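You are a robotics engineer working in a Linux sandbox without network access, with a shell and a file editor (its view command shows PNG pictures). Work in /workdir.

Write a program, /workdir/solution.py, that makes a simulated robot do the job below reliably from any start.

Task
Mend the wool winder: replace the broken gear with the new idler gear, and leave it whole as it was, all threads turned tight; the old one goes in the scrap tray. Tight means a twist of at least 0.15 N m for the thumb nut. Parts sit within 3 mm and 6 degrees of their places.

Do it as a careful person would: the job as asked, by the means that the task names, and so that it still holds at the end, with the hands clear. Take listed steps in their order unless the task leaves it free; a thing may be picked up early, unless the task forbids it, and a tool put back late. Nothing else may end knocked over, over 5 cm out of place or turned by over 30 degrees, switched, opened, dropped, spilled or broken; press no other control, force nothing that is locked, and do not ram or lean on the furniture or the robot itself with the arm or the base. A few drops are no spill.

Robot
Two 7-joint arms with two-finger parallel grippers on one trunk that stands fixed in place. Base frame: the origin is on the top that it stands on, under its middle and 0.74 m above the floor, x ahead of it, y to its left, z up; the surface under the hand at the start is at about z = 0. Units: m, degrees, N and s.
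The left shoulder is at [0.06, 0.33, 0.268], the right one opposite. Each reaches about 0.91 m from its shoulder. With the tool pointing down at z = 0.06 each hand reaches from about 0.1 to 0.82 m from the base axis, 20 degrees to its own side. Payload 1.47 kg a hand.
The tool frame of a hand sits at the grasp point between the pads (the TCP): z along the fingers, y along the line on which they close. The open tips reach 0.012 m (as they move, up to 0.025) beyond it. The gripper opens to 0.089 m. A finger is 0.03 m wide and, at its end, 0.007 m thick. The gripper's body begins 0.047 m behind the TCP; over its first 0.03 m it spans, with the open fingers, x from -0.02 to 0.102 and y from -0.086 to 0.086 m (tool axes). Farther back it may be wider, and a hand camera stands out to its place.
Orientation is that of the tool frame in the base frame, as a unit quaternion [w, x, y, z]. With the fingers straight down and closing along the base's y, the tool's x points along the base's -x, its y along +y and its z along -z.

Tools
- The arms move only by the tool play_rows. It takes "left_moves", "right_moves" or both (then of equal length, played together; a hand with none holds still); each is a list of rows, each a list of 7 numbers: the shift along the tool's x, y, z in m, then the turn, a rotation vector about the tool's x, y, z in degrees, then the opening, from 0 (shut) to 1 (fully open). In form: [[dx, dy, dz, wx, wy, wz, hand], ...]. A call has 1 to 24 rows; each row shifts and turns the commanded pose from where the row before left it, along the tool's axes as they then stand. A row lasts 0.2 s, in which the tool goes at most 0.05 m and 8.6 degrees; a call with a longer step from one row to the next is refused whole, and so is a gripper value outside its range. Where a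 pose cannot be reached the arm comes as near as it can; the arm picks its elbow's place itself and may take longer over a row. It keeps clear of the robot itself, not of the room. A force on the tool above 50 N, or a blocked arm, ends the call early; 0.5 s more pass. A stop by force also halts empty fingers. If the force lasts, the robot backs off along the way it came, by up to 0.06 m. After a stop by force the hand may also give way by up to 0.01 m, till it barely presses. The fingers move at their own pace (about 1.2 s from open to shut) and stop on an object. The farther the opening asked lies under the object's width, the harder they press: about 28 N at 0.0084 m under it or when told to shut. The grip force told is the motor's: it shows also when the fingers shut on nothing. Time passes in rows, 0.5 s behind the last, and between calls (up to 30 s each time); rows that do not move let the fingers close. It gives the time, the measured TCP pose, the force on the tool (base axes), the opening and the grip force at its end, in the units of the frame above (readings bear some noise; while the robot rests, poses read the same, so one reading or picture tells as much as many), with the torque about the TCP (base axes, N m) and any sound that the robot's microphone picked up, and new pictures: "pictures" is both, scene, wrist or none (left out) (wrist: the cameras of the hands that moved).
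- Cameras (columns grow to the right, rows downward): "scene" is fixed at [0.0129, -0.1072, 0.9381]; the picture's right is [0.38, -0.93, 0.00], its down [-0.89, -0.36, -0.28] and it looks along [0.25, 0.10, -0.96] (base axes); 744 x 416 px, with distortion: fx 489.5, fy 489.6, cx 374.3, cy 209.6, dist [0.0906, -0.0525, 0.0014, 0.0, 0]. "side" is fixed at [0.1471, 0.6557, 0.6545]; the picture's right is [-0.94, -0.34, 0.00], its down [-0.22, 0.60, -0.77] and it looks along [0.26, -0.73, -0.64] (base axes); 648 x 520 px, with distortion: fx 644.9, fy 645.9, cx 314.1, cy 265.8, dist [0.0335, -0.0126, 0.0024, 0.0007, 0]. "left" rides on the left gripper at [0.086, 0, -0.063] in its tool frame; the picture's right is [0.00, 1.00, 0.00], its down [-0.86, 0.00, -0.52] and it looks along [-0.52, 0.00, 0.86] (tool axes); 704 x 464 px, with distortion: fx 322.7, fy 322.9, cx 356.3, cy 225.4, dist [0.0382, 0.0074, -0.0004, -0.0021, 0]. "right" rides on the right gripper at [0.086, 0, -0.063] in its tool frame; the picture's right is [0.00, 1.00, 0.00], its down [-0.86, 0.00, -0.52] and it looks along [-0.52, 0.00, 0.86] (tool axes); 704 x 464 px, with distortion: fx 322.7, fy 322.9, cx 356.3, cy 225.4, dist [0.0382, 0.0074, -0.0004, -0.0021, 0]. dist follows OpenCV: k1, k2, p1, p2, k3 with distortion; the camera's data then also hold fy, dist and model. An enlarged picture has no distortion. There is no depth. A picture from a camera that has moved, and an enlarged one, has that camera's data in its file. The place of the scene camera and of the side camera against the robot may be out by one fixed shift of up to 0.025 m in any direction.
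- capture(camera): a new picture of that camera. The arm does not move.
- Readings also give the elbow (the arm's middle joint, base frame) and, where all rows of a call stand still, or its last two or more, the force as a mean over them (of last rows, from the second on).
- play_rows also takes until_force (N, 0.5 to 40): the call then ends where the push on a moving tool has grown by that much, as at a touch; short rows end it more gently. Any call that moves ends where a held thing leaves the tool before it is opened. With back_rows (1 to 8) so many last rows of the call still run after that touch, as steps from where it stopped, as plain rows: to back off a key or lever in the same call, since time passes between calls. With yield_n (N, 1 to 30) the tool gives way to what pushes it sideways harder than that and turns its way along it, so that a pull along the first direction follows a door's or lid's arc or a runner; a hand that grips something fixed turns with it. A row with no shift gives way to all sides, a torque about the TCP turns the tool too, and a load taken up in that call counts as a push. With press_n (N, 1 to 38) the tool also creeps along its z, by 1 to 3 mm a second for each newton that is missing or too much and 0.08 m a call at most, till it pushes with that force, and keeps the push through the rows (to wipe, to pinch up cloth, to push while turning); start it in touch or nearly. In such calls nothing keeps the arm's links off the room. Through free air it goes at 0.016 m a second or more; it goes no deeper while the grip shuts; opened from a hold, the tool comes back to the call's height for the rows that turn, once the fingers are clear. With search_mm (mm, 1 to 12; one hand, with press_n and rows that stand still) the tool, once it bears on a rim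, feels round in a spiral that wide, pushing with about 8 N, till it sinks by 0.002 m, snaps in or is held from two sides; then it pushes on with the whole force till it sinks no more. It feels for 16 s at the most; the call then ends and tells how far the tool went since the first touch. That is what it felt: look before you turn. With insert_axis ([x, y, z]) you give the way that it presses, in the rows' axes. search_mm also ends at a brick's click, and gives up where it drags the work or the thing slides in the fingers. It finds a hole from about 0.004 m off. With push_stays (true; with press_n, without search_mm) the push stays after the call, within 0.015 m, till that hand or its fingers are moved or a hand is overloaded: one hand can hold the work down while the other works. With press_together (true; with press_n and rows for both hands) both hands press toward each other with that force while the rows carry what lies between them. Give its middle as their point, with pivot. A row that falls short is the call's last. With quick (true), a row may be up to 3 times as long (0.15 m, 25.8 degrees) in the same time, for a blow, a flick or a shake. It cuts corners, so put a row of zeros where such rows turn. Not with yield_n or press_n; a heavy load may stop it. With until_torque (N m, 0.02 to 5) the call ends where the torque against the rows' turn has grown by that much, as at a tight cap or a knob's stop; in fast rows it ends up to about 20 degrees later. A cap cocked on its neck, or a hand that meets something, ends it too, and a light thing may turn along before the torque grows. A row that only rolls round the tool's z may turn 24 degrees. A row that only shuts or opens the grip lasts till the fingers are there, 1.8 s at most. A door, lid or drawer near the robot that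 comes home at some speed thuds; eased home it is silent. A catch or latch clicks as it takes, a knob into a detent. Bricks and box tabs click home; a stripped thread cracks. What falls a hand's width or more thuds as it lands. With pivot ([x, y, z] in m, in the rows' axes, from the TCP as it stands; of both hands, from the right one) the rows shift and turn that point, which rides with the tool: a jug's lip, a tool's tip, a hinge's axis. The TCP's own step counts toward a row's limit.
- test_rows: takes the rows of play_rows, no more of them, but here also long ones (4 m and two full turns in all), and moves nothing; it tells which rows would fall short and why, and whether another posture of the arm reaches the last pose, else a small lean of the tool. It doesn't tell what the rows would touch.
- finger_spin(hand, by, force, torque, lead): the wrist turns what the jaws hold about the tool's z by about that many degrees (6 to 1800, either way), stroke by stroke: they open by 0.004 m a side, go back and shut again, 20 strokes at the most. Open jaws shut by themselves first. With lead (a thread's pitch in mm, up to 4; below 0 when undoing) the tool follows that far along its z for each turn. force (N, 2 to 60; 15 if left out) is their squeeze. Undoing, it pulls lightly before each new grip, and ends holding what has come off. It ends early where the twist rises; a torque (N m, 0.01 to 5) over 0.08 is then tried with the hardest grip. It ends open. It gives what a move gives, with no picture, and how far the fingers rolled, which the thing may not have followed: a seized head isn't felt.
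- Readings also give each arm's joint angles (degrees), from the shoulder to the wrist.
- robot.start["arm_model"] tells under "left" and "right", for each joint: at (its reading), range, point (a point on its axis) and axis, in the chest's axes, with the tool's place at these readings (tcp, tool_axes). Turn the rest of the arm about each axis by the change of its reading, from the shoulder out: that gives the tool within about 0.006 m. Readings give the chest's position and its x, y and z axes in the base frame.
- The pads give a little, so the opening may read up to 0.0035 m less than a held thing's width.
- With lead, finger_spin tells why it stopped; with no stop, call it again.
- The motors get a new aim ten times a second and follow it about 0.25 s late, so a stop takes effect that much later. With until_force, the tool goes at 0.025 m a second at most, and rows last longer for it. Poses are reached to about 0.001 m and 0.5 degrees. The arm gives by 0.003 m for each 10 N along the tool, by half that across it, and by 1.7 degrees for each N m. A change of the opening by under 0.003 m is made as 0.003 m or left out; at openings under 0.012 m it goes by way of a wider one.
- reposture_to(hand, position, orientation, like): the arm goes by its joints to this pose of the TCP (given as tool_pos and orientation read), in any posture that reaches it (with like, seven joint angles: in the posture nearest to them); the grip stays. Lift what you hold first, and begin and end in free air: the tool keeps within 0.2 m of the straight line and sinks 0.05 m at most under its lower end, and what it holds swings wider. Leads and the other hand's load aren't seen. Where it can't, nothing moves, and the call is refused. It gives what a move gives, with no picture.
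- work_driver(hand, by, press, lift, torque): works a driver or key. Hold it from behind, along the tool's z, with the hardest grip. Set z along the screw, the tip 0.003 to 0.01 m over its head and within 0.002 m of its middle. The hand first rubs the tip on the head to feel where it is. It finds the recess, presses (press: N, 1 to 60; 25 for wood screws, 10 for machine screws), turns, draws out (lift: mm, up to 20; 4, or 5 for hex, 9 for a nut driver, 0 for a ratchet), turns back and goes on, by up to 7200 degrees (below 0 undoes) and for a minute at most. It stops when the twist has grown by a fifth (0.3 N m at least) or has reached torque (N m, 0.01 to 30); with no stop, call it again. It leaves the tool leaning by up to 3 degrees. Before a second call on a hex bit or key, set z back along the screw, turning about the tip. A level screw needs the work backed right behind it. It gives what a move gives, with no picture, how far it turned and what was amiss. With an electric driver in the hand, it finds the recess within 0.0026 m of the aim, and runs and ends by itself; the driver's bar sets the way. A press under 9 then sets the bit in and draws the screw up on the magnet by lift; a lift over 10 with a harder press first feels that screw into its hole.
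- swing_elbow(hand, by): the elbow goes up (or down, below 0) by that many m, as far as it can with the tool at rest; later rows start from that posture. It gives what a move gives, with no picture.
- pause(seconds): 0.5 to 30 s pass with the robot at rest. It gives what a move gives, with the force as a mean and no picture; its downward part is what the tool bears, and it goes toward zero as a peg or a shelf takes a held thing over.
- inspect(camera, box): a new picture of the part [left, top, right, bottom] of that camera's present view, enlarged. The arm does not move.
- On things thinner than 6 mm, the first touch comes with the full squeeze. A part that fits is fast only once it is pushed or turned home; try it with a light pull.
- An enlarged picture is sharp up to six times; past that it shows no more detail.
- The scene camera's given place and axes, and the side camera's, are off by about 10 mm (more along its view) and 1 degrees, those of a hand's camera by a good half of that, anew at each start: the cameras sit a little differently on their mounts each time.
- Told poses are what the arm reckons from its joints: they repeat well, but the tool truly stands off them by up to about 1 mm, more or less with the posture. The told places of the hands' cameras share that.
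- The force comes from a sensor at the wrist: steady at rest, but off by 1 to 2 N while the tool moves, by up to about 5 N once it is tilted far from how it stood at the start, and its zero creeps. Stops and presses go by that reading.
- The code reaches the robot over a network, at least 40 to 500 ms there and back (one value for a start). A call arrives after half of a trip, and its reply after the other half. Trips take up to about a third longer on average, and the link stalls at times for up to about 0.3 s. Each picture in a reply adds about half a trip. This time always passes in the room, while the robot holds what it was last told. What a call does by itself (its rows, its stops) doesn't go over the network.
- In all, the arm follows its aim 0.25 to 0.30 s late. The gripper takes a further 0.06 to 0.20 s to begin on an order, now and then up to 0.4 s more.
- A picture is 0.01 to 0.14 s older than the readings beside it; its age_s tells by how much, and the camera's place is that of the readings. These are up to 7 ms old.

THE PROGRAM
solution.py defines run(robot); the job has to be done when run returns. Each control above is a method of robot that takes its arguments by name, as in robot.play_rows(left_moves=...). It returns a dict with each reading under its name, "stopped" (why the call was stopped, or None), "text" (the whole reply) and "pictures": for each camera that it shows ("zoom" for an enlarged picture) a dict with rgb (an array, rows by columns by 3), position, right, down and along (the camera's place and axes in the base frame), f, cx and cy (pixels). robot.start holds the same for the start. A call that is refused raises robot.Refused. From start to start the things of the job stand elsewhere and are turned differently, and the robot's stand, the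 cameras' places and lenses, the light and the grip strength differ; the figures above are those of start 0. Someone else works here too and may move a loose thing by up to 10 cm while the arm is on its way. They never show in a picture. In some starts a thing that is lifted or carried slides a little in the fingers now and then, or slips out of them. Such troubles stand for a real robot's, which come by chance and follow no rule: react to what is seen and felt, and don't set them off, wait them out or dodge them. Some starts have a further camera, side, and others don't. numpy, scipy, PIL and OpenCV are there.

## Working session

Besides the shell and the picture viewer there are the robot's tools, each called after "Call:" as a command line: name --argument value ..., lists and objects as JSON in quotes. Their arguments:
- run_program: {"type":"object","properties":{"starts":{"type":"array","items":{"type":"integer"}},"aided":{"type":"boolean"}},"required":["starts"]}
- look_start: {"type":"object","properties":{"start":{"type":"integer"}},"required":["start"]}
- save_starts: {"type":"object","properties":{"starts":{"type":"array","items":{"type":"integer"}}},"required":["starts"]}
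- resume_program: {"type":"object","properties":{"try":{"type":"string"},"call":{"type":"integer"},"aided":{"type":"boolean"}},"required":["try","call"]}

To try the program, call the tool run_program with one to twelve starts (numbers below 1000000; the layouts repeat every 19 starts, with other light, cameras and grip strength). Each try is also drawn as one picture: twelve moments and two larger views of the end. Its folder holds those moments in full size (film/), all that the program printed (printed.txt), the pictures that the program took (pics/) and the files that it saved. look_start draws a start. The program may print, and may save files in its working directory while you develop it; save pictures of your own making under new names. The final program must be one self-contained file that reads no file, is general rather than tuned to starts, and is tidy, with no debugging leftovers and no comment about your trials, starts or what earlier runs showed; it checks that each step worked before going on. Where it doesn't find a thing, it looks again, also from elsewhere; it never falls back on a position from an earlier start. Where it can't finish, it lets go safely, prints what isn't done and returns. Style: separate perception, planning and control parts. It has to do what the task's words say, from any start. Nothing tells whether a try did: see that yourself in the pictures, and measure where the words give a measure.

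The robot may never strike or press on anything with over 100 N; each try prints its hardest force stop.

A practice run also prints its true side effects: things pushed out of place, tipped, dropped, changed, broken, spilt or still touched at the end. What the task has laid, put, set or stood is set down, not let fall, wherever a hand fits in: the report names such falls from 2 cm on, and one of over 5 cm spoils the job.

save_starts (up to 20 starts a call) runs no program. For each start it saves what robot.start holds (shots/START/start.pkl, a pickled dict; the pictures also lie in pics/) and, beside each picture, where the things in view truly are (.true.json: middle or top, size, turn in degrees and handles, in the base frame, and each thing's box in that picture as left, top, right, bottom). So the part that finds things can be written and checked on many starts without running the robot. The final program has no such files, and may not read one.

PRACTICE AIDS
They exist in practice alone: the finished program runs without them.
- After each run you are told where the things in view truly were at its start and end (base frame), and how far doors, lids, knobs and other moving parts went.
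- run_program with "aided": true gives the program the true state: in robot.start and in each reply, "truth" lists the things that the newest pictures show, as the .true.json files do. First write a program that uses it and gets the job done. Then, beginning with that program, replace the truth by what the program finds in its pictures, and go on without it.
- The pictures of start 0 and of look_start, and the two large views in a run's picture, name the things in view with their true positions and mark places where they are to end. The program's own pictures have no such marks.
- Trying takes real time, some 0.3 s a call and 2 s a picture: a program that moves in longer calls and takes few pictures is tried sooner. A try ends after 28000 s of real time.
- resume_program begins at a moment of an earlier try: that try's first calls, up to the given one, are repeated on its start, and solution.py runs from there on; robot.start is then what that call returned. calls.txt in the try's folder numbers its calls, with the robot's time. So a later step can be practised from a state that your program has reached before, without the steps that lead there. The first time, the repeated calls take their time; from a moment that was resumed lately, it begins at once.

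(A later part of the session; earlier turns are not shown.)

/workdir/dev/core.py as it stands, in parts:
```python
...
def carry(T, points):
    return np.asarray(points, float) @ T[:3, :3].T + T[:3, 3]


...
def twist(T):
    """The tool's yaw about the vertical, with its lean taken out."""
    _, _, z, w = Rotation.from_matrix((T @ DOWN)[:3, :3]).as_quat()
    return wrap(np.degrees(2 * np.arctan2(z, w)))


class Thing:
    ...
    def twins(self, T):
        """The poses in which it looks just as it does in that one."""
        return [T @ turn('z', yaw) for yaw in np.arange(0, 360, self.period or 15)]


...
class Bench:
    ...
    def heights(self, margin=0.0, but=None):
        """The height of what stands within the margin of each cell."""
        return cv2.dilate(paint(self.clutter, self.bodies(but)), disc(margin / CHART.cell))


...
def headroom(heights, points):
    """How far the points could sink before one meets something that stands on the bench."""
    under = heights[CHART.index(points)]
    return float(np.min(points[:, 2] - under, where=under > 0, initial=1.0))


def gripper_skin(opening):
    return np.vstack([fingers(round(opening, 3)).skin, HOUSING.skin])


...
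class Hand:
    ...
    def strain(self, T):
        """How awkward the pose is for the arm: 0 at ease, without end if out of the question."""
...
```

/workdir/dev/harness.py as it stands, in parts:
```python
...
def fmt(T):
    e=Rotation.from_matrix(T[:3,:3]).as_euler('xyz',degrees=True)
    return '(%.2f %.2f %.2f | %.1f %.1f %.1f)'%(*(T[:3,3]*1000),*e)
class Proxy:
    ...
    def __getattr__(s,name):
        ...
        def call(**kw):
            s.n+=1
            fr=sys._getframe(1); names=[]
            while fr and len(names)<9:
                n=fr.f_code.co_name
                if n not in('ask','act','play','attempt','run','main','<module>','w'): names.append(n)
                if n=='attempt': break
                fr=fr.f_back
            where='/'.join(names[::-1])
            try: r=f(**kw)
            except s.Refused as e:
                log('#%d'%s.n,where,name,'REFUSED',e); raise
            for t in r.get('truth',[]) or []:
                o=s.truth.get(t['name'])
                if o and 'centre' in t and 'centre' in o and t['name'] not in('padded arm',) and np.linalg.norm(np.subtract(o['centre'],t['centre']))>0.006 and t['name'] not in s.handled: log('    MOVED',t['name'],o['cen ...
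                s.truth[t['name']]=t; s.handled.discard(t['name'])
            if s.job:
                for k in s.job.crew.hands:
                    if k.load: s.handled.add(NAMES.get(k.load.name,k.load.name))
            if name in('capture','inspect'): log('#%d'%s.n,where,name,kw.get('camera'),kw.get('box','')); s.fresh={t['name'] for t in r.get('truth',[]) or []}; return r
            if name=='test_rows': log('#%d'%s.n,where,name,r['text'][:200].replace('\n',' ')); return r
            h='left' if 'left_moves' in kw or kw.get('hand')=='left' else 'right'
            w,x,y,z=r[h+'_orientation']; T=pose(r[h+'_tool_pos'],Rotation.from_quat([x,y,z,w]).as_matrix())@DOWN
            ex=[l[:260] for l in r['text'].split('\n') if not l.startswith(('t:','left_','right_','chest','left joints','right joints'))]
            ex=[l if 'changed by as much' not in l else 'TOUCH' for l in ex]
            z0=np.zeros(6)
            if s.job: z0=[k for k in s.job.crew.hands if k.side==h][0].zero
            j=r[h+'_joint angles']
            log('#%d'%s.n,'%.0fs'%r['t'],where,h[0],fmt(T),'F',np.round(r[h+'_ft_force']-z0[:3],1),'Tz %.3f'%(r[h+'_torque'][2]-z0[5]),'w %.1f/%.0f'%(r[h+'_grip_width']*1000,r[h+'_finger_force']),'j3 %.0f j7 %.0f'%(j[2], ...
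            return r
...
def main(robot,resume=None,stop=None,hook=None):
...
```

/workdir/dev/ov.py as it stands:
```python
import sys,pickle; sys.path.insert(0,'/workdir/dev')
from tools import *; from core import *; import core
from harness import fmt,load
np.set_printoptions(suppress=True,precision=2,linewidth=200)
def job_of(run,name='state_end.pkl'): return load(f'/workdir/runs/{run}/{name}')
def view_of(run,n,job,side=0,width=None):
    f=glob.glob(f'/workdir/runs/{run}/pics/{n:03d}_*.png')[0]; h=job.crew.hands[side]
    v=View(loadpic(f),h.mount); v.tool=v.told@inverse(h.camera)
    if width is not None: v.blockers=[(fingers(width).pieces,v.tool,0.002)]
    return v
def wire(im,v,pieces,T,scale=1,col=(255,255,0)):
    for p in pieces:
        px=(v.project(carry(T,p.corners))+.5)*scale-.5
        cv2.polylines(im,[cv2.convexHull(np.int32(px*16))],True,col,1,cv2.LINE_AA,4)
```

```bash
cd /workdir/dev; tail -28 ../runs/029_start4/log.txt | cut -c1-230; cat > t14.py <<'E'
from ov import *
job=job_of('029_start4'); b=job.bench; part=b.parts[-1]
print(fmt(part.pose))
skin=gripper_skin(part.width+0.016); H=b.heights(0.003,part)
for hand in job.crew.hands:
  print(['%.0f:%.0f/%.1f'%(twist(T@part.grip),headroom(H,carry(T@part.grip,skin))*1000,hand.strain(T@part.grip)) for T in part.twins(part.pose)])
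E
python3 t14.py
```

```text
=== step 5 put the broken gear in the scrap tray call 83 real 0 cpu 0
#84 242s scrap/take/take_off/travel/go r (263.60 -103.30 104.20 | 0.0 -0.2 -90.0) F [ 0.1 -0.1 -0.3] Tz -0.010 w 65.5/0 j3 16 j7 -48
#85 scrap/take/take_off/sight_winder/look inspect right [172, 65, 555, 318]
    fit winder (263.81 -103.25 0.12 | -0.0 0.1 90.1) score 0.87 n 721 mount 
#86 246s scrap/take/take_off/come_down/go r (264.40 -103.90 43.50 | 0.0 -0.2 -90.0) F [ 0.1 -0.3 -0.1] Tz -0.010 w 65.5/0 j3 17 j7 -46
#87 247s scrap/take/take_off/close_on/set_opening r (264.50 -103.50 43.60 | 0.0 0.0 -90.0) F [0.  0.  0.3] Tz 0.010 w 49.7/24 j3 17 j7 -46
    MOVED broken gear [0.265, -0.103, 0.024] -90.0 -> [0.265, -0.103, 0.082] -90.0 0
#88 251s scrap/take/take_off/go r (264.70 -103.00 101.80 | 0.0 -0.2 -90.0) F [-0.1 -0.2 -0.5] Tz 0.000 w 49.7/25 j3 16 j7 -48
#89 scrap/first_in_reach/reaches test_rows every row is in reach
#90 257s scrap/travel/go r (206.90 -348.80 96.60 | 1.0 -14.9 168.9) F [-0.3  0.2 -0.7] Tz -0.010 w 49.7/25 j3 3 j7 2
#91 scrap/confirm/measure/look inspect right [112, 0, 613, 330]
    rec scrap tray OK (199.58 -348.02 0.00 | 0.0 -0.0 34.0) d [-0.25  0.09  0.    0.    0.   -0.02] score 0.56 n 199 tint 0.84 mid [ 199.58 -348.02    9.  ] TRUE [ 201. -347.    9.] yaw -56.0 tilt 0
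#92 scrap/lower_onto/sight_load/look inspect right [248, 224, 488, 382]
    rec broken gear OK (199.51 -348.47 71.69 | -1.1 15.1 -11.1) d [-1.15 -0.43 -0.22 -0.08  0.01 -0.1 ] score 0.79 n 160 tint 0.90 mid [ 201.06 -348.66   77.48] TRUE [ 202. -348.   77.] yaw 169.0 tilt 15
#93 261s scrap/lower_onto/go r (206.90 -348.90 40.20 | 1.1 -14.6 168.9) F [-0.3  0.3 -0.6] Tz 0.010 w 49.7/24 j3 4 j7 2
#94 263s scrap/lower_onto/feel_down r (207.20 -349.10 35.20 | 1.1 -14.6 168.9) F [-0.5  0.3  0.1] Tz 0.010 w 49.7/25 j3 4 j7 2 TOUCH
#95 264s scrap/lower_onto/let_go r (207.00 -349.10 95.10 | 0.9 -14.3 168.9) F [-0.4  0.  -0.6] Tz -0.010 w 58.3/0 j3 3 j7 2
#96 _run_module_as_main/_run_code capture scene 
=== step 6 fit the new gear call 96 real 46 cpu 1
PRINT Setback: no hand can get at the new gear.
#97 266s back_off/set_opening r (207.20 -349.10 95.10 | 1.0 -14.6 168.9) F [-0.3 -0.1 -0.4] Tz -0.010 w 66.2/0 j3 3 j7 2
#98 269s back_off r (207.00 -349.20 145.10 | 1.0 -14.6 168.9) F [-0.3 -0.1 -0.5] Tz -0.010 w 66.2/0 j3 3 j7 2
PRINT Setback: no hand can get at the new gear.
#99 270s back_off/set_opening r (206.90 -349.20 145.00 | 1.0 -14.6 168.9) F [-0.3  0.1 -0.3] Tz -0.010 w 74.5/0 j3 3 j7 2
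#100 273s back_off r (207.00 -349.70 195.50 | 1.0 -14.6 168.9) F [-0.6  0.1 -0.5] Tz 0.000 w 74.5/0 j3 2 j7 2
PRINT Setback: no hand can get at the new gear.
PRINT Setback: no hand can get at the new gear.
PRINT Setback: no hand can get at the new gear.
(68.40 83.48 -0.00 | 0.0 -0.0 -1.1)
['169:-105/9.0', '-171:-795/8.9', '-151:-73/8.9', '-131:-15/8.9', '-111:-15/8.9', '-91:-15/8.9', '-71:-15/8.9', '-51:-63/8.9', '-31:-831/8.9', '-11:-105/9.0', '9:-105/9.0', '29:-817/9.2', '49:-817/9.5', '69:-817/inf', '89:-37/inf', '109:-37/9.9', '129:-63/9.5', '149:-831/9.2']
['169:-105/2.7', '-171:-795/2.7', '-151:-73/2.9', '-131:-15/3.1', '-111:-15/3.5', '-91:-15/inf', '-71:-15/inf', '-51:-63/3.2', '-31:-831/3.0', '-11:-105/2.8', '9:-105/2.7', '29:-817/2.6', '49:-817/2.6', '69:-817/2.6', '89:-37/2.6', '109:-37/2.6', '129:-63/2.6', '149:-831/2.6']
```

```bash
cd /workdir; cat > solution.py <<'E'
import sys; sys.path.insert(0,'/workdir/dev')
import harness
def run(robot): harness.main(robot)
E
sed -i "s/if o and 'centre' in t and/if o and not (s.job and any(k.load and NAMES.get(k.load.name,k.load.name)==t['name'] for k in s.job.crew.hands)) and 'centre' in t and/" dev/harness.py; cd dev; python3 -c "import harness"
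```

```text
(no output)
```

Call:
run_program --starts '[3,5,6,7,8,9,10,11,12,13,15,17]' --aided true

```text
start 3: the program ran to its end; ended at 558 s after 247 calls; force stops 0; side effects: none; picture: runs/030_start3/film.png
truly, at the start (base frame, m): drive gear middle [0.265, -0.055, 0.043], turned -90.0 degrees; spindle gear middle [0.265, -0.139, 0.042], turned -90.0 degrees; idler gear middle [0.212, 0.091, 0.006], turned 32.0 degrees; bridge plate middle [0.265, -0.091, 0.036], turned -90.0 degrees; thumb nut middle [0.265, -0.103, 0.048], turned -90.0 degrees; crank middle [0.265, -0.041, 0.077], turned -90.0 degrees; winding cone middle [0.265, -0.143, 0.104], turned -90.0 degrees; broken gear middle [0.265, -0.103, 0.024], turned -90.0 degrees; dish top [0.234, -0.363, 0.004], turned -88.0 degrees; wool winder leaflet middle [0.456, 0.0, 0.133], turned -80.0 degrees; scrap tray middle [0.234, -0.363, 0.009], turned -88.0 degrees; finial middle [0.255, 0.24, 0.015], turned -180.0 degrees
truly, at the end (base frame, m): drive gear middle [0.265, -0.055, 0.043], turned -91.0 degrees; spindle gear middle [0.265, -0.138, 0.042], turned -91.0 degrees; idler gear middle [0.265, -0.103, 0.024], turned 50.0 degrees; bridge plate middle [0.265, -0.09, 0.036], turned -90.0 degrees; thumb nut middle [0.265, -0.103, 0.047], turned -36.0 degrees; crank middle [0.265, -0.041, 0.077], turned -91.0 degrees; winding cone middle [0.265, -0.143, 0.104], turned -91.0 degrees; broken gear middle [0.233, -0.363, 0.01], turned -133.0 degrees; dish top [0.234, -0.363, 0.004], turned -88.0 degrees; dress form foot middle [0.235, 0.5, 0.013], turned -90.0 degrees; hip section middle [0.285, 0.64, 0.023], turned -78.0 degrees; dress form leaflet middle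 [0.524, 0.5, 0.133], turned -90.0 degrees; bust section middle [0.308, 0.35, 0.04], turned -100.0 degrees; waist section middle [0.165, 0.63, 0.013], turned -105.0 degrees; scrap tray middle [0.234, -0.363, 0.009], turned -88.0 degrees; padded arm middle [0.173, 0.384, 0.007], turned -86.0 degrees
DONE 247 calls

start 5: the program ran to its end; ended at 37 s after 26 calls; force stops 0; side effects: none; picture: runs/030_start5/film.png
truly, at the start (base frame, m): drive gear middle [0.265, 0.045, 0.043], turned -90.0 degrees; idler gear middle [0.278, 0.18, 0.006], turned -167.0 degrees; bridge plate middle [0.265, 0.009, 0.036], turned -90.0 degrees; thumb nut middle [0.265, -0.003, 0.048], turned -90.0 degrees; crank middle [0.265, 0.058, 0.077], turned -90.0 degrees; winding cone middle [0.265, -0.043, 0.104], turned -90.0 degrees; broken gear middle [0.265, -0.003, 0.024], turned -90.0 degrees; dish top [0.162, -0.181, 0.004], turned -117.0 degrees; wool winder leaflet middle [0.484, -0.014, 0.133], turned -96.0 degrees; finial middle [0.255, 0.34, 0.015], turned 180.0 degrees; scrap tray middle [0.162, -0.181, 0.009], turned -117.0 degrees; bust section middle [0.308, 0.45, 0.04], turned -100.0 degrees
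truly, at the end (base frame, m): drive gear middle [0.265, 0.045, 0.043], turned -90.0 degrees; idler gear middle [0.278, 0.18, 0.006], turned -167.0 degrees; bridge plate middle [0.265, 0.009, 0.036], turned -90.0 degrees; thumb nut middle [0.265, -0.003, 0.048], turned -90.0 degrees; crank middle [0.265, 0.058, 0.077], turned -90.0 degrees; winding cone middle [0.265, -0.043, 0.104], turned -90.0 degrees; broken gear middle [0.265, -0.003, 0.024], turned -90.0 degrees; dish top [0.162, -0.181, 0.004], turned -117.0 degrees; wool winder leaflet middle [0.484, -0.014, 0.133], turned -96.0 degrees; bust section middle [0.308, 0.45, 0.04], turned -100.0 degrees; dress form foot middle [0.235, 0.6, 0.013], turned -90.0 degrees; padded arm middle [0.174, 0.484, 0.007], turned -86.0 degrees; scrap tray middle [0.162, -0.181, 0.009], turned -117.0 degrees; dress form leaflet middle [0.524, 0.6, 0.133], turned -90.0 degrees; padded arm middle [0.172, 0.404, 0.007], turned -93.0 degrees; finial middle [0.255, 0.34, 0.015], turned 180.0 degrees
#6 Setback: the right hand has no free way.
#11 Setback: the right hand has no free way.
#16 Setback: the right hand has no free way.
#21 Setback: the right hand has no free way.
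#26 Setback: the right hand has no free way.
GAVE UP at look over the bench

start 6: the program ran to its end; ended at 401 s after 205 calls; force stops 0; side effects: none; picture: runs/030_start6/film.png
truly, at the start (base frame, m): drive gear middle [0.315, -0.005, 0.043], turned -90.0 degrees; idler gear middle [0.191, 0.174, 0.006], turned -99.0 degrees; bridge plate middle [0.315, -0.041, 0.036], turned -90.0 degrees; thumb nut middle [0.315, -0.053, 0.048], turned -90.0 degrees; crank middle [0.315, 0.008, 0.077], turned -90.0 degrees; winding cone middle [0.315, -0.093, 0.104], turned -90.0 degrees; broken gear middle [0.315, -0.053, 0.024], turned -90.0 degrees; dish top [0.178, -0.152, 0.004], turned -53.0 degrees; wool winder leaflet middle [0.531, 0.003, 0.133], turned -82.0 degrees; scrap tray middle [0.178, -0.152, 0.009], turned -53.0 degrees; finial middle [0.305, 0.29, 0.015], turned 180.0 degrees; bust section middle [0.358, 0.4, 0.04], turned -100.0 degrees
truly, at the end (base frame, m): drive gear middle [0.315, -0.005, 0.043], turned -90.0 degrees; spindle gear middle [0.315, -0.089, 0.042], turned -90.0 degrees; idler gear middle [0.191, 0.174, 0.006], turned -99.0 degrees; bridge plate middle [0.273, 0.206, 0.005], turned -45.0 degrees; thumb nut middle [0.21, 0.09, 0.007], turned -29.0 degrees; crank middle [0.21, 0.008, 0.019], turned -90.0 degrees; winding cone middle [0.39, -0.261, 0.048], turned -88.0 degrees; broken gear middle [0.178, -0.152, 0.01], turned -98.0 degrees; dish top [0.178, -0.152, 0.004], turned -53.0 degrees; scrap tray middle [0.178, -0.152, 0.009], turned -53.0 degrees; wool winder leaflet middle [0.531, 0.003, 0.133], turned -82.0 degrees
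#191 Setback: the new gear isn't in sight.
#205 Setback: no hand can get at the new gear.
#205 Setback: no hand can get at the new gear.
#205 Setback: no hand can get at the new gear.
#205 Setback: no hand can get at the new gear.
GAVE UP at fit the new gear

start 7: the program ran to its end; ended at 267 s after 123 calls; force stops 0; side effects: ww bridge is still touched; picture: runs/030_start7/film.png
truly, at the start (base frame, m): drive gear middle [0.315, 0.045, 0.043], turned -90.0 degrees; spindle gear middle [0.315, -0.039, 0.042], turned -90.0 degrees; idler gear middle [0.286, 0.208, 0.006], turned -130.0 degrees; bridge plate middle [0.315, 0.009, 0.036], turned -90.0 degrees; thumb nut middle [0.315, -0.003, 0.048], turned -90.0 degrees; crank middle [0.315, 0.058, 0.077], turned -90.0 degrees; winding cone middle [0.315, -0.043, 0.104], turned -90.0 degrees; broken gear middle [0.315, -0.003, 0.024], turned -90.0 degrees; dish top [0.258, -0.268, 0.004], turned -85.0 degrees; wool winder leaflet middle [0.526, -0.048, 0.133], turned -93.0 degrees; finial middle [0.305, 0.34, 0.015], turned 180.0 degrees; scrap tray middle [0.258, -0.268, 0.009], turned -85.0 degrees; bust section middle [0.358, 0.45, 0.04], turned -100.0 degrees; padded arm middle [0.222, 0.404, 0.007], turned -93.0 degrees
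truly, at the end (base frame, m): drive gear middle [0.315, 0.045, 0.043], turned -90.0 degrees; spindle gear middle [0.315, -0.039, 0.042], turned -90.0 degrees; idler gear middle [0.286, 0.208, 0.006], turned -130.0 degrees; bridge plate middle [0.315, 0.009, 0.179], turned -90.0 degrees; thumb nut middle [0.21, -0.03, 0.007], turned -46.0 degrees; crank middle [0.21, 0.057, 0.019], turned -90.0 degrees; winding cone middle [0.138, -0.083, 0.048], turned -90.0 degrees; broken gear middle [0.315, -0.003, 0.024], turned -90.0 degrees; dish top [0.258, -0.268, 0.004], turned -85.0 degrees; wool winder leaflet middle [0.526, -0.048, 0.133], turned -93.0 degrees; scrap tray middle [0.258, -0.268, 0.009], turned -85.0 degrees; finial middle [0.305, 0.34, 0.015], turned 180.0 degrees; bust section middle [0.358, 0.45, 0.04], turned -100.0 degrees; padded arm middle [0.224, 0.484, 0.007], turned -86.0 degrees; dress form foot middle [0.285, 0.6, 0.013], turned -90.0 degrees; padded arm middle [0.222, 0.404, 0.007], turned -93.0 degrees
#89 Setback: no hand can get at a free spot.
#98 Setback: no hand can get at a free spot.
#107 Setback: no hand can get at a free spot.
#115 Setback: no hand can get at a free spot.
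#123 Setback: no hand can get at a free spot.
GAVE UP at take off the bridge plate

start 8: the program ran to its end; ended at 241 s after 83 calls; force stops 0; side effects: none; picture: runs/030_start8/film.png
truly, at the start (base frame, m): drive gear middle [0.315, 0.095, 0.043], turned -90.0 degrees; idler gear middle [0.068, 0.189, 0.006], turned 30.0 degrees; bridge plate middle [0.315, 0.059, 0.036], turned -90.0 degrees; thumb nut middle [0.315, 0.047, 0.048], turned -90.0 degrees; crank middle [0.315, 0.108, 0.077], turned -90.0 degrees; winding cone middle [0.315, 0.007, 0.104], turned -90.0 degrees; broken gear middle [0.315, 0.047, 0.024], turned -90.0 degrees; dish top [0.238, -0.181, 0.004], turned -86.0 degrees; wool winder leaflet middle [0.487, 0.084, 0.133], turned -90.0 degrees; finial middle [0.305, 0.39, 0.015], turned 180.0 degrees; scrap tray middle [0.238, -0.181, 0.009], turned -86.0 degrees
truly, at the end (base frame, m): drive gear middle [0.315, 0.095, 0.043], turned -90.0 degrees; spindle gear middle [0.315, 0.011, 0.042], turned -90.0 degrees; idler gear middle [0.068, 0.189, 0.006], turned 30.0 degrees; bridge plate middle [0.315, 0.059, 0.036], turned -90.0 degrees; thumb nut middle [0.315, 0.047, 0.053], turned -144.0 degrees; crank middle [0.209, 0.104, 0.019], turned -90.0 degrees; winding cone middle [0.147, 0.016, 0.048], turned -134.0 degrees; broken gear middle [0.315, 0.047, 0.024], turned -90.0 degrees; dish top [0.238, -0.181, 0.004], turned -86.0 degrees; bust section middle [0.358, 0.5, 0.04], turned -100.0 degrees; padded arm middle [0.224, 0.534, 0.007], turned -86.0 degrees; padded arm middle [0.222, 0.454, 0.007], turned -93.0 degrees; finial middle [0.305, 0.39, 0.015], turned 180.0 degrees; dress form foot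 middle [0.285, 0.65, 0.013], turned -90.0 degrees; wool winder leaflet middle [0.487, 0.084, 0.133], turned -90.0 degrees
#66 Setback: the thumb nut slipped out of the fingers.
#83 Setback: no hand can get at the thumb nut.
#83 Setback: no hand can get at the thumb nut.
#83 Setback: no hand can get at the thumb nut.
#83 Setback: no hand can get at the thumb nut.
GAVE UP at take off the thumb nut

start 9: the program ran to its end; ended at 929 s after 358 calls; force stops 0; side effects: none; picture: runs/030_start9/film.png
truly, at the start (base frame, m): drive gear middle [0.315, 0.095, 0.043], turned -90.0 degrees; idler gear middle [0.198, 0.182, 0.006], turned 51.0 degrees; bridge plate middle [0.315, 0.059, 0.036], turned -90.0 degrees; thumb nut middle [0.315, 0.047, 0.048], turned -90.0 degrees; crank middle [0.315, 0.109, 0.077], turned -90.0 degrees; winding cone middle [0.315, 0.007, 0.104], turned -90.0 degrees; broken gear middle [0.315, 0.047, 0.024], turned -90.0 degrees; dish top [0.246, -0.152, 0.004], turned -86.0 degrees; wool winder leaflet middle [0.542, 0.025, 0.133], turned -81.0 degrees; finial middle [0.305, 0.39, 0.015], turned -180.0 degrees; bust section middle [0.358, 0.5, 0.04], turned -100.0 degrees; padded arm middle [0.222, 0.454, 0.007], turned -93.0 degrees
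truly, at the end (base frame, m): drive gear middle [0.315, 0.095, 0.043], turned -90.0 degrees; spindle gear middle [0.315, 0.011, 0.042], turned -90.0 degrees; idler gear middle [0.315, 0.047, 0.024], turned 50.0 degrees; bridge plate middle [0.316, 0.059, 0.036], turned -90.0 degrees; thumb nut middle [0.315, 0.047, 0.047], turned -70.0 degrees; crank middle [0.261, -0.067, 0.019], turned -29.0 degrees; winding cone middle [0.146, 0.015, 0.048], turned -133.0 degrees; broken gear middle [0.247, -0.153, 0.01], turned 140.0 degrees; dish top [0.246, -0.152, 0.004], turned -86.0 degrees; scrap tray middle [0.246, -0.152, 0.009], turned -86.0 degrees
#186 Setback: the crank slipped out of the fingers.
#248 Setback: the crank isn't in sight.
#291 Setback: the left hand fell short of its goal.
#330 Setback: the left hand fell short of its goal.
#358 Setback: the left hand fell short of its goal.
GAVE UP at fit the crank

start 10: the program ran to its end; ended at 244 s after 108 calls; force stops 0; side effects: none; picture: runs/030_start10/film.png
truly, at the start (base frame, m): drive gear middle [0.365, -0.005, 0.043], turned -90.0 degrees; idler gear middle [0.423, 0.091, 0.006], turned -148.0 degrees; bridge plate middle [0.365, -0.041, 0.036], turned -90.0 degrees; thumb nut middle [0.365, -0.053, 0.048], turned -90.0 degrees; crank middle [0.365, 0.008, 0.077], turned -90.0 degrees; winding cone middle [0.365, -0.093, 0.104], turned -90.0 degrees; broken gear middle [0.365, -0.053, 0.024], turned -90.0 degrees; dish top [0.228, -0.204, 0.004], turned -59.0 degrees; wool winder leaflet middle [0.6, -0.07, 0.133], turned -93.0 degrees; scrap tray middle [0.228, -0.204, 0.009], turned -59.0 degrees
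truly, at the end (base frame, m): drive gear middle [0.365, -0.005, 0.043], turned -90.0 degrees; spindle gear middle [0.365, -0.089, 0.042], turned -90.0 degrees; idler gear middle [0.423, 0.091, 0.006], turned -148.0 degrees; bridge plate middle [0.188, 0.137, 0.005], turned -89.0 degrees; thumb nut middle [0.258, -0.079, 0.007], turned 4.0 degrees; crank middle [0.258, 0.056, 0.019], turned -90.0 degrees; winding cone middle [0.175, -0.023, 0.048], turned -92.0 degrees; broken gear middle [0.365, -0.053, 0.024], turned -90.0 degrees; dish top [0.228, -0.204, 0.004], turned -59.0 degrees; dress form foot middle [0.335, 0.55, 0.013], turned -90.0 degrees; padded arm middle [0.273, 0.434, 0.007], turned -86.0 degrees; bust section middle [0.408, 0.4, 0.04], turned -100.0 degrees; waist section middle [0.265, 0.68, 0.013], turned -105.0 degrees; finial middle [0.355, 0.29, 0.015], turned 180.0 degrees; padded arm middle [0.272, 0.354, 0.007], turned -93.0 degrees; hip section middle [0.385, 0.69, 0.023], turned -78.0 degrees
#93 Setback: the bridge plate slipped out of the fingers.
#102 Setback: no hand can get at the bridge plate.
#104 Setback: no hand can get at the bridge plate.
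#106 Setback: no hand can get at the bridge plate.
#108 Setback: no hand can get at the bridge plate.
GAVE UP at take off the bridge plate

start 11: the program ran to its end; ended at 274 s after 142 calls; force stops 0; side effects: none; picture: runs/030_start11/film.png
truly, at the start (base frame, m): drive gear middle [0.365, 0.145, 0.043], turned -90.0 degrees; idler gear middle [0.222, 0.164, 0.006], turned -121.0 degrees; bridge plate middle [0.365, 0.109, 0.036], turned -90.0 degrees; thumb nut middle [0.365, 0.097, 0.048], turned -90.0 degrees; crank middle [0.365, 0.158, 0.077], turned -90.0 degrees; winding cone middle [0.365, 0.057, 0.104], turned -90.0 degrees; broken gear middle [0.365, 0.097, 0.024], turned -90.0 degrees; dish top [0.251, -0.128, 0.004], turned -72.0 degrees; wool winder leaflet middle [0.518, 0.164, 0.133], turned -87.0 degrees; finial middle [0.355, 0.44, 0.015], turned 180.0 degrees; scrap tray middle [0.251, -0.128, 0.009], turned -72.0 degrees; padded arm middle [0.272, 0.504, 0.007], turned -93.0 degrees; bust section middle [0.408, 0.55, 0.04], turned -100.0 degrees; padded arm middle [0.274, 0.584, 0.007], turned -86.0 degrees
truly, at the end (base frame, m): drive gear middle [0.365, 0.145, 0.043], turned -90.0 degrees; spindle gear middle [0.365, 0.061, 0.042], turned -90.0 degrees; idler gear middle [0.222, 0.164, 0.006], turned -121.0 degrees; bridge plate middle [0.365, 0.109, 0.036], turned -90.0 degrees; thumb nut middle [0.365, 0.097, 0.049], turned -90.0 degrees; crank middle [0.257, 0.045, 0.019], turned -90.0 degrees; winding cone middle [0.437, -0.13, 0.048], turned -88.0 degrees; broken gear middle [0.365, 0.097, 0.024], turned -90.0 degrees; dish top [0.251, -0.128, 0.004], turned -72.0 degrees; wool winder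 leaflet middle [0.518, 0.164, 0.133], turned -87.0 degrees; finial middle [0.355, 0.44, 0.015], turned 180.0 degrees; padded arm middle [0.272, 0.504, 0.007], turned -93.0 degrees
#59 Setback: the thumb nut slipped out of the fingers.
#88 Setback: the left camera's views of the winder don't agree.
#90 Setback: the right hand fell short of its goal.
#115 Setback: the left camera's views of the winder don't agree.
#142 Setback: the left camera's views of the winder don't agree.
GAVE UP at take off the thumb nut

start 12: the program ran to its end; ended at 619 s after 233 calls; force stops 0; side effects: none; picture: runs/030_start12/film.png
truly, at the start (base frame, m): drive gear middle [0.315, -0.005, 0.043], turned -90.0 degrees; spindle gear middle [0.315, -0.089, 0.042], turned -90.0 degrees; idler gear middle [0.256, 0.12, 0.006], turned -175.0 degrees; bridge plate middle [0.315, -0.041, 0.036], turned -90.0 degrees; thumb nut middle [0.315, -0.053, 0.048], turned -90.0 degrees; crank middle [0.315, 0.008, 0.077], turned -90.0 degrees; winding cone middle [0.315, -0.093, 0.104], turned -90.0 degrees; broken gear middle [0.315, -0.053, 0.024], turned -90.0 degrees; dish top [0.328, -0.262, 0.004], turned -85.0 degrees; wool winder leaflet middle [0.532, -0.106, 0.133], turned -95.0 degrees; scrap tray middle [0.328, -0.262, 0.009], turned -85.0 degrees
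truly, at the end (base frame, m): drive gear middle [0.315, -0.005, 0.043], turned -90.0 degrees; spindle gear middle [0.315, -0.089, 0.042], turned -91.0 degrees; idler gear middle [0.315, -0.053, 0.024], turned -170.0 degrees; bridge plate middle [0.315, -0.041, 0.036], turned -90.0 degrees; thumb nut middle [0.315, -0.053, 0.047], turned -40.0 degrees; crank middle [0.315, 0.008, 0.077], turned -91.0 degrees; winding cone middle [0.315, -0.093, 0.104], turned -91.0 degrees; broken gear middle [0.329, -0.262, 0.01], turned -130.0 degrees; dish top [0.328, -0.262, 0.004], turned -85.0 degrees; dress form foot middle [0.285, 0.55, 0.013], turned -90.0 degrees; bust section middle [0.358, 0.4, 0.04], turned -100.0 degrees; padded arm middle [0.223, 0.434, 0.007], turned -86.0 degrees; hip section middle [0.335, 0.69, 0.023], turned -78.0 degrees; waist section middle [0.215, 0.68, 0.013], turned -105.0 degrees; padded arm middle [0.222, 0.354, 0.007], turned -93.0 degrees; dress form leaflet middle [0.574, 0.55, 0.133], turned -90.0 degrees
DONE 233 calls

start 13: the program ran to its end; ended at 288 s after 149 calls; force stops 0; side effects: none; picture: runs/030_start13/film.png
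truly, at the start (base frame, m): drive gear middle [0.365, 0.045, 0.043], turned -90.0 degrees; idler gear middle [0.185, 0.271, 0.006], turned -157.0 degrees; bridge plate middle [0.365, 0.009, 0.036], turned -90.0 degrees; thumb nut middle [0.365, -0.003, 0.048], turned -90.0 degrees; crank middle [0.365, 0.058, 0.077], turned -90.0 degrees; winding cone middle [0.365, -0.043, 0.104], turned -90.0 degrees; broken gear middle [0.365, -0.003, 0.024], turned -90.0 degrees; dish top [0.331, -0.212, 0.004], turned -84.0 degrees; wool winder leaflet middle [0.575, -0.129, 0.133], turned -96.0 degrees; scrap tray middle [0.331, -0.212, 0.009], turned -84.0 degrees; finial middle [0.355, 0.34, 0.015], turned 180.0 degrees; padded arm middle [0.272, 0.404, 0.007], turned -93.0 degrees
truly, at the end (base frame, m): drive gear middle [0.365, 0.045, 0.043], turned -90.0 degrees; spindle gear middle [0.365, -0.039, 0.042], turned -90.0 degrees; idler gear middle [0.185, 0.271, 0.006], turned -157.0 degrees; bridge plate middle [0.187, 0.078, 0.005], turned -90.0 degrees; thumb nut middle [0.257, -0.03, 0.007], turned -42.0 degrees; crank middle [0.258, 0.057, 0.019], turned -90.0 degrees; winding cone middle [0.186, -0.082, 0.048], turned -90.0 degrees; broken gear middle [0.332, -0.212, 0.01], turned -128.0 degrees; dish top [0.331, -0.212, 0.004], turned -84.0 degrees; scrap tray middle [0.331, -0.212, 0.009], turned -84.0 degrees; wool winder leaflet middle [0.575, -0.129, 0.133], turned -96.0 degrees; padded arm middle [0.274, 0.484, 0.007], turned -86.0 degrees; bust section middle [0.408, 0.45, 0.04], turned -100.0 degrees; dress form foot middle [0.335, 0.6, 0.013], turned -90.0 degrees; padded arm middle [0.272, 0.404, 0.007], turned -93.0 degrees; finial middle [0.355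, 0.34, 0.015], turned 180.0 degrees
#113 Setback: no hand can get at the new gear.
#123 Setback: no hand can get at the new gear.
#133 Setback: no hand can get at the new gear.
#141 Setback: no hand can get at the new gear.
#149 Setback: no hand can get at the new gear.
GAVE UP at fit the new gear

start 15: the program ran to its end; ended at 681 s after 247 calls; force stops 0; side effects: none; picture: runs/030_start15/film.png
truly, at the start (base frame, m): drive gear middle [0.315, 0.095, 0.043], turned -90.0 degrees; idler gear middle [0.192, 0.154, 0.006], turned 76.0 degrees; bridge plate middle [0.315, 0.059, 0.036], turned -90.0 degrees; thumb nut middle [0.315, 0.047, 0.048], turned -90.0 degrees; crank middle [0.315, 0.108, 0.077], turned -90.0 degrees; winding cone middle [0.315, 0.007, 0.104], turned -90.0 degrees; broken gear middle [0.315, 0.047, 0.024], turned -90.0 degrees; dish top [0.198, -0.135, 0.004], turned -123.0 degrees; finial middle [0.305, 0.39, 0.015], turned 180.0 degrees; wool winder leaflet middle [0.542, 0.083, 0.133], turned -91.0 degrees; bust section middle [0.358, 0.5, 0.04], turned -100.0 degrees; padded arm middle [0.222, 0.454, 0.007], turned -93.0 degrees; scrap tray middle [0.198, -0.135, 0.009], turned -123.0 degrees; padded arm middle [0.224, 0.534, 0.007], turned -86.0 degrees
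truly, at the end (base frame, m): drive gear middle [0.315, 0.095, 0.043], turned -90.0 degrees; spindle gear middle [0.315, 0.011, 0.042], turned -91.0 degrees; idler gear middle [0.315, 0.047, 0.024], turned 90.0 degrees; bridge plate middle [0.315, 0.059, 0.036], turned -90.0 degrees; thumb nut middle [0.315, 0.047, 0.047], turned 83.0 degrees; crank middle [0.315, 0.108, 0.077], turned -90.0 degrees; winding cone middle [0.315, 0.007, 0.104], turned -90.0 degrees; broken gear middle [0.197, -0.134, 0.01], turned -77.0 degrees; dish top [0.198, -0.135, 0.004], turned -123.0 degrees; bust section middle [0.358, 0.5, 0.04], turned -100.0 degrees; padded arm middle [0.224, 0.534, 0.007], turned -86.0 degrees; padded arm middle [0.222, 0.454, 0.007], turned -93.0 degrees; finial middle [0.305, 0.39, 0.015], turned 180.0 degrees; dress form foot middle [0.285, 0.65, 0.013], turned -90.0 degrees
#122 Setback: the right hand was stopped: stopped in row 16 (right hand): the force on the tool changed by as much as was asked; the commanded pose now lies on the row's line, as far along as the tool got.
DONE 247 calls

start 17: the program ran to its end; ended at 441 s after 202 calls; force stops 1, the hardest at 50 N; side effects: ww nut is still touched; picture: runs/030_start17/film.png
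truly, at the start (base frame, m): drive gear middle [0.365, 0.045, 0.043], turned -90.0 degrees; spindle gear middle [0.365, -0.039, 0.042], turned -90.0 degrees; idler gear middle [0.207, 0.064, 0.006], turned -148.0 degrees; bridge plate middle [0.365, 0.009, 0.036], turned -90.0 degrees; thumb nut middle [0.365, -0.003, 0.048], turned -90.0 degrees; crank middle [0.365, 0.059, 0.077], turned -90.0 degrees; winding cone middle [0.365, -0.043, 0.104], turned -90.0 degrees; broken gear middle [0.365, -0.003, 0.024], turned -90.0 degrees; dish top [0.244, -0.138, 0.004], turned -96.0 degrees; wool winder leaflet middle [0.579, 0.1, 0.133], turned -90.0 degrees; scrap tray middle [0.244, -0.138, 0.009], turned -96.0 degrees; finial middle [0.355, 0.34, 0.015], turned -180.0 degrees
truly, at the end (base frame, m): drive gear middle [0.365, 0.045, 0.043], turned -90.0 degrees; spindle gear middle [0.365, -0.038, 0.042], turned -90.0 degrees; idler gear middle [0.365, -0.003, 0.024], turned -130.0 degrees; bridge plate middle [0.365, 0.01, 0.036], turned -90.0 degrees; thumb nut middle [0.365, -0.003, 0.079], turned -1.0 degrees; crank middle [0.258, -0.017, 0.019], turned -90.0 degrees; winding cone middle [0.427, -0.215, 0.048], turned -89.0 degrees; broken gear middle [0.249, -0.138, 0.01], turned -141.0 degrees; dish top [0.244, -0.138, 0.004], turned -96.0 degrees; scrap tray middle [0.244, -0.138, 0.009], turned -96.0 degrees; wool winder leaflet middle [0.579, 0.1, 0.133], turned -90.0 degrees; finial middle [0.355, 0.34, 0.015], turned -180.0 degrees; padded arm middle [0.273, 0.484, 0.007], turned -86.0 degrees; bust section middle [0.408, 0.45, 0.04], turned -100.0 degrees; dress form foot middle [0.335, 0.6, 0.013], turned -90.0 degrees; padded arm middle [0.272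, 0.404, 0.007], turned -93.0 degrees
#180 Setback: the thumb nut is stuck 2 mm above its seat.
#190 Setback: the thumb nut is stuck 2 mm above its seat.
#192 Setback: the right hand was stopped: stopped in row 2 (right hand): the force on the tool passed its limit at 50 N (the readings are from after the stop); the commanded pose is now the measured one.
#195 Setback: the thumb nut doesn't show in the fingers.
#200 Setback: the thumb nut doesn't show in the fingers.
GAVE UP at fit the thumb nut
```

```bash
cd /workdir/runs; for s in 8 9 10 11; do echo "--- $s"; grep -B4 -A4 -m1 "slipped" 030_start$s/log.txt | grep -v "capture" | sed 's/TRUTH.*\(.\{0\}\)/&/' | cut -c1-330 | sed 's/lay_aside\///; s/take\/take_off/TO/' ; done; echo; grep -h MOVED 030_start*/log.txt | wc -l; grep MOVED 030_start*/log.txt | grep -v "0.024\]\|0.036\]\|0.048\] -90\|0.077\]\|0.104\]" | cut -c1-160
```

```text
--- 8
#63 189s TO/unscrew r (314.20 47.50 76.00 | -0.0 0.1 -45.0) F [-2.4  2.6 -3.5] Tz -0.020 w 23.9/25 j3 45 j7 -66
#64 198s TO/unscrew r (314.30 47.40 75.90 | 0.0 0.3 -45.0) F [-2.8  3.  -3.8] Tz -0.010 w 23.9/25 j3 46 j7 -66
#65 207s TO/unscrew r (314.10 47.60 76.10 | -0.1 0.5 -44.9) F [-4.5  1.6 -2.4] Tz -0.020 w 23.9/25 j3 46 j7 -67
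#66 209s TO/go r (316.40 47.10 98.40 | 0.3 -0.0 -45.4) F [-0.3 -0.1  0.2] Tz 0.000 w 10.4/0 j3 47 j7 -69 stopped in row 6 (right hand): the held thing left the tool; the commanded pose is now the measured one
PRINT Setback: the thumb nut slipped out of the fingers.
    TRUTH [('idler gear', [0.068, 0.189, 0.006], 30.0, 0), ('bridge plate', [0.315, 0.059, 0.036], -90.0, 0), ('thumb nut', [0.315, 0.047, 0.053], -144.0, 0), ('crank', [0.209, 0.104, 0.019], -90.0, 0), ('winding cone', [0.147, 0.016, 0.048], -134.0, 0), ('broken gear', [0.315, 0.047, 0.024], -90.0, 0), ('scrap tray', [0.238, -0
#69 211s back_off/set_opening r (316.30 47.10 98.30 | 0.3 -0.0 -45.4) F [-0.1 -0.3  0. ] Tz -0.010 w 18.7/0 j3 47 j7 -69
--- 9
    rec crank OK (210.30 -53.98 0.00 | -0.0 0.0 90.1) d [-0.17  0.11  0.   -0.   -0.   -0.01] score 0.88 n 222 tint 0.69 mid [210.29 -40.43  19.25] TRUE [209. -40.  19.] yaw -90.0 tilt 0
#184 544s fit/take/pick_up/close_on/set_opening r (211.70 -53.90 26.70 | 0.2 0.1 -90.0) F [ 0.  -0.3  0. ] Tz 0.010 w 22.0/26 j3 32 j7 -32
#185 546s fit/take/pick_up/go r (210.80 -54.40 42.00 | 0.2 0.1 -90.0) F [ 0.4  0.  -0.2] Tz 0.000 w 22.0/26 j3 32 j7 -35
#186 548s fit/travel/go r (259.00 12.50 114.20 | 0.0 -0.2 -90.0) F [ 0.6  0.2 -0.3] Tz 0.010 w 11.6/0 j3 31 j7 -33 stopped in row 6 (right hand): the held thing left the tool; the commanded pose is now the measured one
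PRINT Setback: the crank slipped out of the fingers.
    TRUTH [('idler gear', [0.315, 0.047, 0.024], 50.0, 0), ('bridge plate', [0.316, 0.059, 0.036], -90.0, 0), ('thumb nut', [0.315, 0.047, 0.047], -70.0, 0), ('crank', [0.261, -0.067, 0.019], -29.0, 93), ('winding cone', [0.146, 0.015, 0.048], -133.0, 0), ('broken gear', [0.247, -0.153, 0.01], 140.0, 0), ('scrap tray', [0.246, -
#189 551s back_off/set_opening r (259.10 12.50 114.30 | 0.0 0.0 -90.0) F [ 0.3 -0.2 -0.5] Tz 0.000 w 19.6/0 j3 31 j7 -33
--- 10
#91 230s set_down/travel/go r (185.30 137.10 65.10 | -0.0 0.2 -90.3) F [ 0.4 -0.1 -1. ] Tz 0.000 w 32.1/27 j3 38 j7 -0
#92 set_down/lower_onto/sight_load/look inspect right [0, 0, 704, 464]
    rec bridge plate OK (184.61 124.82 38.42 | -0.0 0.4 89.7) d [-0.68  0.08  0.08 -0.3  -0.02 -0.14] score 0.83 n 282 tint 0.90 mid [184.66 136.85  42.74] TRUE [185. 136.  42.] yaw -90.0 tilt 0
#93 233s set_down/lower_onto/go r (187.20 137.40 34.30 | 0.2 0.4 -90.2) F [0.4 0.3 0.2] Tz -0.010 w 21.6/0 j3 35 j7 3 stopped in row 8 (right hand): the held thing left the tool; the commanded pose is now the measured one
PRINT Setback: the bridge plate slipped out of the fingers.
    TRUTH [('idler gear', [0.423, 0.091, 0.006], -148.0, 0), ('bridge plate', [0.188, 0.137, 0.005], -89.0, 0), ('thumb nut', [0.258, -0.079, 0.007], 4.0, 0), ('crank', [0.258, 0.056, 0.019], -90.0, 0), ('winding cone', [0.175, -0.023, 0.048], -92.0, 0), ('broken gear', [0.365, -0.053, 0.024], -90.0, 0), ('scrap tray', [0.228, -
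#96 234s back_off/set_opening r (187.10 137.70 34.20 | 0.4 0.4 -90.2) F [0.1 0.4 0. ] Tz -0.010 w 30.0/0 j3 35 j7 3
--- 11
#56 96s TO/unscrew r (366.60 97.10 75.10 | 0.2 -0.2 -45.3) F [-0.2  0.1  0.1] Tz 0.010 w 40.0/0 j3 16 j7 -74
#57 104s TO/unscrew r (363.70 97.60 73.00 | -0.1 0.3 -44.7) F [-3.8  2.9 -2.6] Tz -0.010 w 23.2/26 j3 17 j7 -74
#58 112s TO/unscrew r (363.80 97.80 73.40 | -0.1 0.1 -44.9) F [-3.9  2.4 -2.3] Tz 0.000 w 23.2/25 j3 17 j7 -74
#59 114s TO/go r (367.20 97.50 95.10 | 0.1 -0.1 -45.0) F [ 0.4  0.2 -0.5] Tz 0.010 w 13.7/0 j3 18 j7 -74 stopped in row 5 (right hand): the held thing left the tool; the commanded pose is now the measured one
PRINT Setback: the thumb nut slipped out of the fingers.
    TRUTH [('idler gear', [0.222, 0.164, 0.006], -121.0, 0), ('bridge plate', [0.365, 0.109, 0.036], -90.0, 0), ('thumb nut', [0.365, 0.097, 0.049], -90.0, 0), ('crank', [0.257, 0.045, 0.019], -90.0, 0), ('winding cone', [0.437, -0.13, 0.048], -88.0, 0), ('broken gear', [0.365, 0.097, 0.024], -90.0, 0), ('scrap tray', [0.251, -0
#62 115s back_off/set_opening r (366.90 97.40 94.80 | 0.0 -0.1 -45.2) F [ 0.2  0.  -0.3] Tz 0.000 w 21.6/0 j3 18 j7 -74

2
030_start12/log.txt:    MOVED thumb nut [0.315, -0.053, 0.053] -110.0 -> [0.31, -0.051, 0.057] 72.0 2
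030_start15/log.txt:    MOVED bridge plate [0.33, -0.282, 0.005] 180.0 -> [0.251, -0.265, 0.004] -179.0 0
```

```bash
cd /workdir/runs; f(){ cut -c1-${1:-210} | sed 's/lay_aside\///; s/take\/take_off/TO/; s/first_in_reach\/reaches test_rows//; s/fit\/take\/pick_up/PU/'; }; echo "--- 5"; head -12 030_start5/log.txt | f; echo "--- 6"; sed -n '/=== step 0/,/=== step 1/p' 030_start6/log.txt | grep "new gear" | head -12 | f 200; echo "--- 7"; grep -m3 "test_rows right hand would" 030_start7/log.txt | f 260; echo "--- 10"; sed -n '/^#97/,/^#102/p' 030_start10/log.txt | f 250; echo "--- 13"; sed -n '/=== step 6/,$p' 030_start13/log.txt | head -5| f 260
```

```text
--- 5
=== step 0 look over the bench call 0 real 0 cpu 0
#1 1s survey/reposture l (349.10 178.70 400.40 | -0.1 -0.1 0.0) F [ 0.3 -0.4  0.7] Tz -0.010 w 88.8/0 j3 -17 j7 -143
#2 4s survey/reposture l (269.40 520.10 399.80 | -0.0 -0.1 -179.7) F [ 0.  -0.6  0.5] Tz 0.000 w 88.8/0 j3 -1 j7 -41
#3 5s survey/reposture r (362.20 -150.30 400.00 | 0.2 0.0 -0.1) F [-0.1  0.2  0.1] Tz -0.010 w 88.8/0 j3 -20 j7 -141
#4 6s survey/reposture r (330.40 -99.70 400.30 | -0.1 -0.1 -30.0) F [ 0.8  0.  -0.3] Tz 0.000 w 88.8/0 j3 0 j7 -110
#5 9s survey/_find_winder/overlook/travel/go r (234.90 5.10 363.10 | 0.1 22.1 -19.9) F [ 0.   0.  -0.4] Tz 0.000 w 88.8/0 j3 2 j7 -112
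#6 survey/_find_winder/overlook/look capture right 
    cand winder [(0.8, 264, 6, 0, 90, 0), (0.22, 228, -198, 0, 158, 0), (0.2, 412, -78, 0, 68, 0)] 1.2s
    rec winder OK (263.69 5.11 3.96 | -0.7 -0.3 89.7) d [-0.72 -1.3   3.96  0.28 -0.71 -0.26] score 0.88 n 1315 tint 0.61 mid [262.71  -1.67  80.24] TRUE [265.  -3.  24.] yaw -90.0 tilt 0
PRINT Setback: the right hand has no free way.
#7 11s survey/reposture l (269.70 520.00 400.00 | -0.0 -0.1 -179.9) F [ 0.  -0.6  0.6] Tz 0.000 w 88.8/0 j3 -1 j7 -41
#8 12s survey/reposture r (234.50 5.40 399.40 | 0.1 21.9 -19.9) F [ 0.  -0.1 -0.2] Tz -0.010 w 88.8/0 j3 2 j7 -110
--- 6
    cand new gear [(0.49, 197, 177, 0, 5, 0), (0.39, 185, -115, 0, 10, 0), (0.38, 256, 432, 0, 0, 0)] 0.3s
    rec new gear NO (196.96 174.96 0.00 | -0.0 -0.0 6.0) d [ 0.01 -1.98  0.   -0.   -0.    1.04] score 0.16 n 164 tint 0.86 mid [196.96 174.96   6.  ] TRUE [191. 174.   6.] yaw -99.0 tilt 0
    rec new gear NO (184.96 -115.12 -0.00 | -0.0 0.0 9.3) d [-0.5   0.27 -0.   -0.    0.   -0.73] score 0.18 n 164 tint 0.93 mid [ 184.96 -115.12    6.  ] TRUE [191. 174.   6.] yaw -99.0 tilt 0
    rec new gear NO (256.79 429.30 -0.00 | -0.0 -0.0 -13.2) d [  0.33  -2.39  -0.    -0.    -0.   -13.2 ] score 0.11 n 164 tint 0.39 mid [256.79 429.3    6.  ] TRUE [191. 174.   6.] yaw -99.0 tilt 0
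    cand new gear [(0.48, 481, -204, 0, 15, 0), (0.35, 504, -205, 0, 0, 0), (0.32, 278, -73, 0, 0, 0)] 0.3s
    rec new gear NO (479.28 -203.36 0.00 | 0.0 -0.0 20.8) d [-1.96  0.35  0.    0.    0.    5.75] score 0.13 n 164 tint 0.57 mid [ 479.28 -203.36    6.  ] TRUE [191. 174.   6.] yaw -99.0 tilt 0
    rec new gear NO (505.03 -201.91 -0.00 | 0.0 0.0 -7.2) d [ 0.81  2.84 -0.    0.    0.   -7.24] score 0.09 n 164 tint 0.62 mid [ 505.03 -201.91    6.  ] TRUE [191. 174.   6.] yaw -99.0 tilt 0
    cand new gear [(0.55, 191, 168, 0, 10, 0), (0.43, 425, 184, 0, 15, 0), (0.4, 496, 356, 0, 10, 0)] 0.3s
    rec new gear NO (193.04 169.46 0.00 | -0.0 0.0 11.2) d [ 1.61  1.19  0.   -0.    0.    1.2 ] score 0.19 n 164 tint 0.90 mid [193.04 169.46   6.  ] TRUE [191. 174.   6.] yaw -99.0 tilt 0
    rec new gear NO (425.79 184.45 0.00 | 0.0 -0.0 18.0) d [ 0.5   0.53  0.    0.   -0.    3.02] score 0.11 n 164 tint 0.72 mid [425.79 184.45   6.  ] TRUE [191. 174.   6.] yaw -99.0 tilt 0
    rec new gear NO (494.87 358.05 -0.00 | -0.0 -0.0 3.0) d [-1.42  1.86 -0.   -0.   -0.   -6.96] score 0.10 n 164 tint 0.83 mid [494.87 358.05   6.  ] TRUE [191. 174.   6.] yaw -99.0 tilt 0
    cand new gear [(0.45, 482, -207, 0, 5, 0), (0.45, 483, -207, 0, 10, 0), (0.33, 594, -220, 0, 5, 0)] 0.3s
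--- 7
#82 set_down/ right hand would fall short: row 1, 2 (row 1: the arm would meet the other arm; short by 0.014 m and 0.0 degrees; another posture of the arm reaches the last pose)
#83 set_down/ right hand would fall short: row 1, 2 (row 1: the arm would meet the other arm; short by 0.032 m and 0.0 degrees; another posture of the arm reaches the last pose)
#84 set_down/ right hand would fall short: row 1, 2 (row 1: the arm would meet the other arm; short by 0.024 m and 0.0 degrees; no clear posture reaches the last pose from here; it does with the tool turned by [0.0
--- 10
#97 237s back_off r (187.30 137.90 83.90 | 0.4 0.4 -90.2) F [ 0.2  0.1 -0.3] Tz -0.010 w 30.0/0 j3 39 j7 -2
#98 243s take/pick_up/find/overlook/travel/go r (170.50 127.00 362.10 | 0.2 22.1 -5.4) F [ 0.1 -0.5  0.3] Tz -0.010 w 30.0/0 j3 36 j7 -108
#99 take/pick_up/find/overlook/look capture right 
    cand bridge plate [(0.98, 187, 126, 0, 90, 0), (0.79, 187, 166, 0, -90, 0), (0.38, 259, 358, 0, 0, 0)] 0.5s
#100 take/pick_up/find/spot/measure/look inspect right [285, 177, 439, 278]
    rec bridge plate OK (187.68 125.23 -0.00 | 0.0 0.0 90.9) d [ 0.63 -0.4  -0.   -0.    0.    0.88] score 0.96 n 388 tint 0.96 mid [187.5  137.23   4.4 ] TRUE [188. 137.   5.] yaw -89.0 tilt 0
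#101 take/pick_up/ right hand would fall short: row 2, 3, 4 (row 2: the arm would meet the other arm; short by 0.007 m and 3.0 degrees; another posture of the arm reaches the last pose)
#102 take/pick_up/ left hand would fall short: row 3, 4 (row 3: the arm would meet the other arm; short by 0.111 m and 22.0 degrees; another posture of the arm reaches the last pose)
--- 13
=== step 6 fit the new gear call 105 real 628 cpu 8
#106 PU/ right hand would fall short: row 2, 3 (row 2: the arm would meet the other arm; short by 0.065 m and 5.0 degrees; no clear posture reaches the last pose from here; it does with the tool turned by [-1.
#107 PU/ right hand would fall short: row 2, 3 (row 2: the arm would meet the other arm; short by 0.059 m and 7.0 degrees; no clear posture reaches the last pose from here; it does with the tool turned by [-6.
#108 PU/ right hand would fall short: row 2, 3 (row 2: the arm would meet the other arm; short by 0.067 m and 8.0 degrees; no clear posture reaches the last pose from here; it does with the tool turned by [-9.
#109 PU/ right hand would fall short: row 2, 3 (row 2: the arm would meet the other arm; short by 0.073 m and 12.0 degrees; no clear posture reaches the last pose from here; it does with the tool turned by [-5
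```

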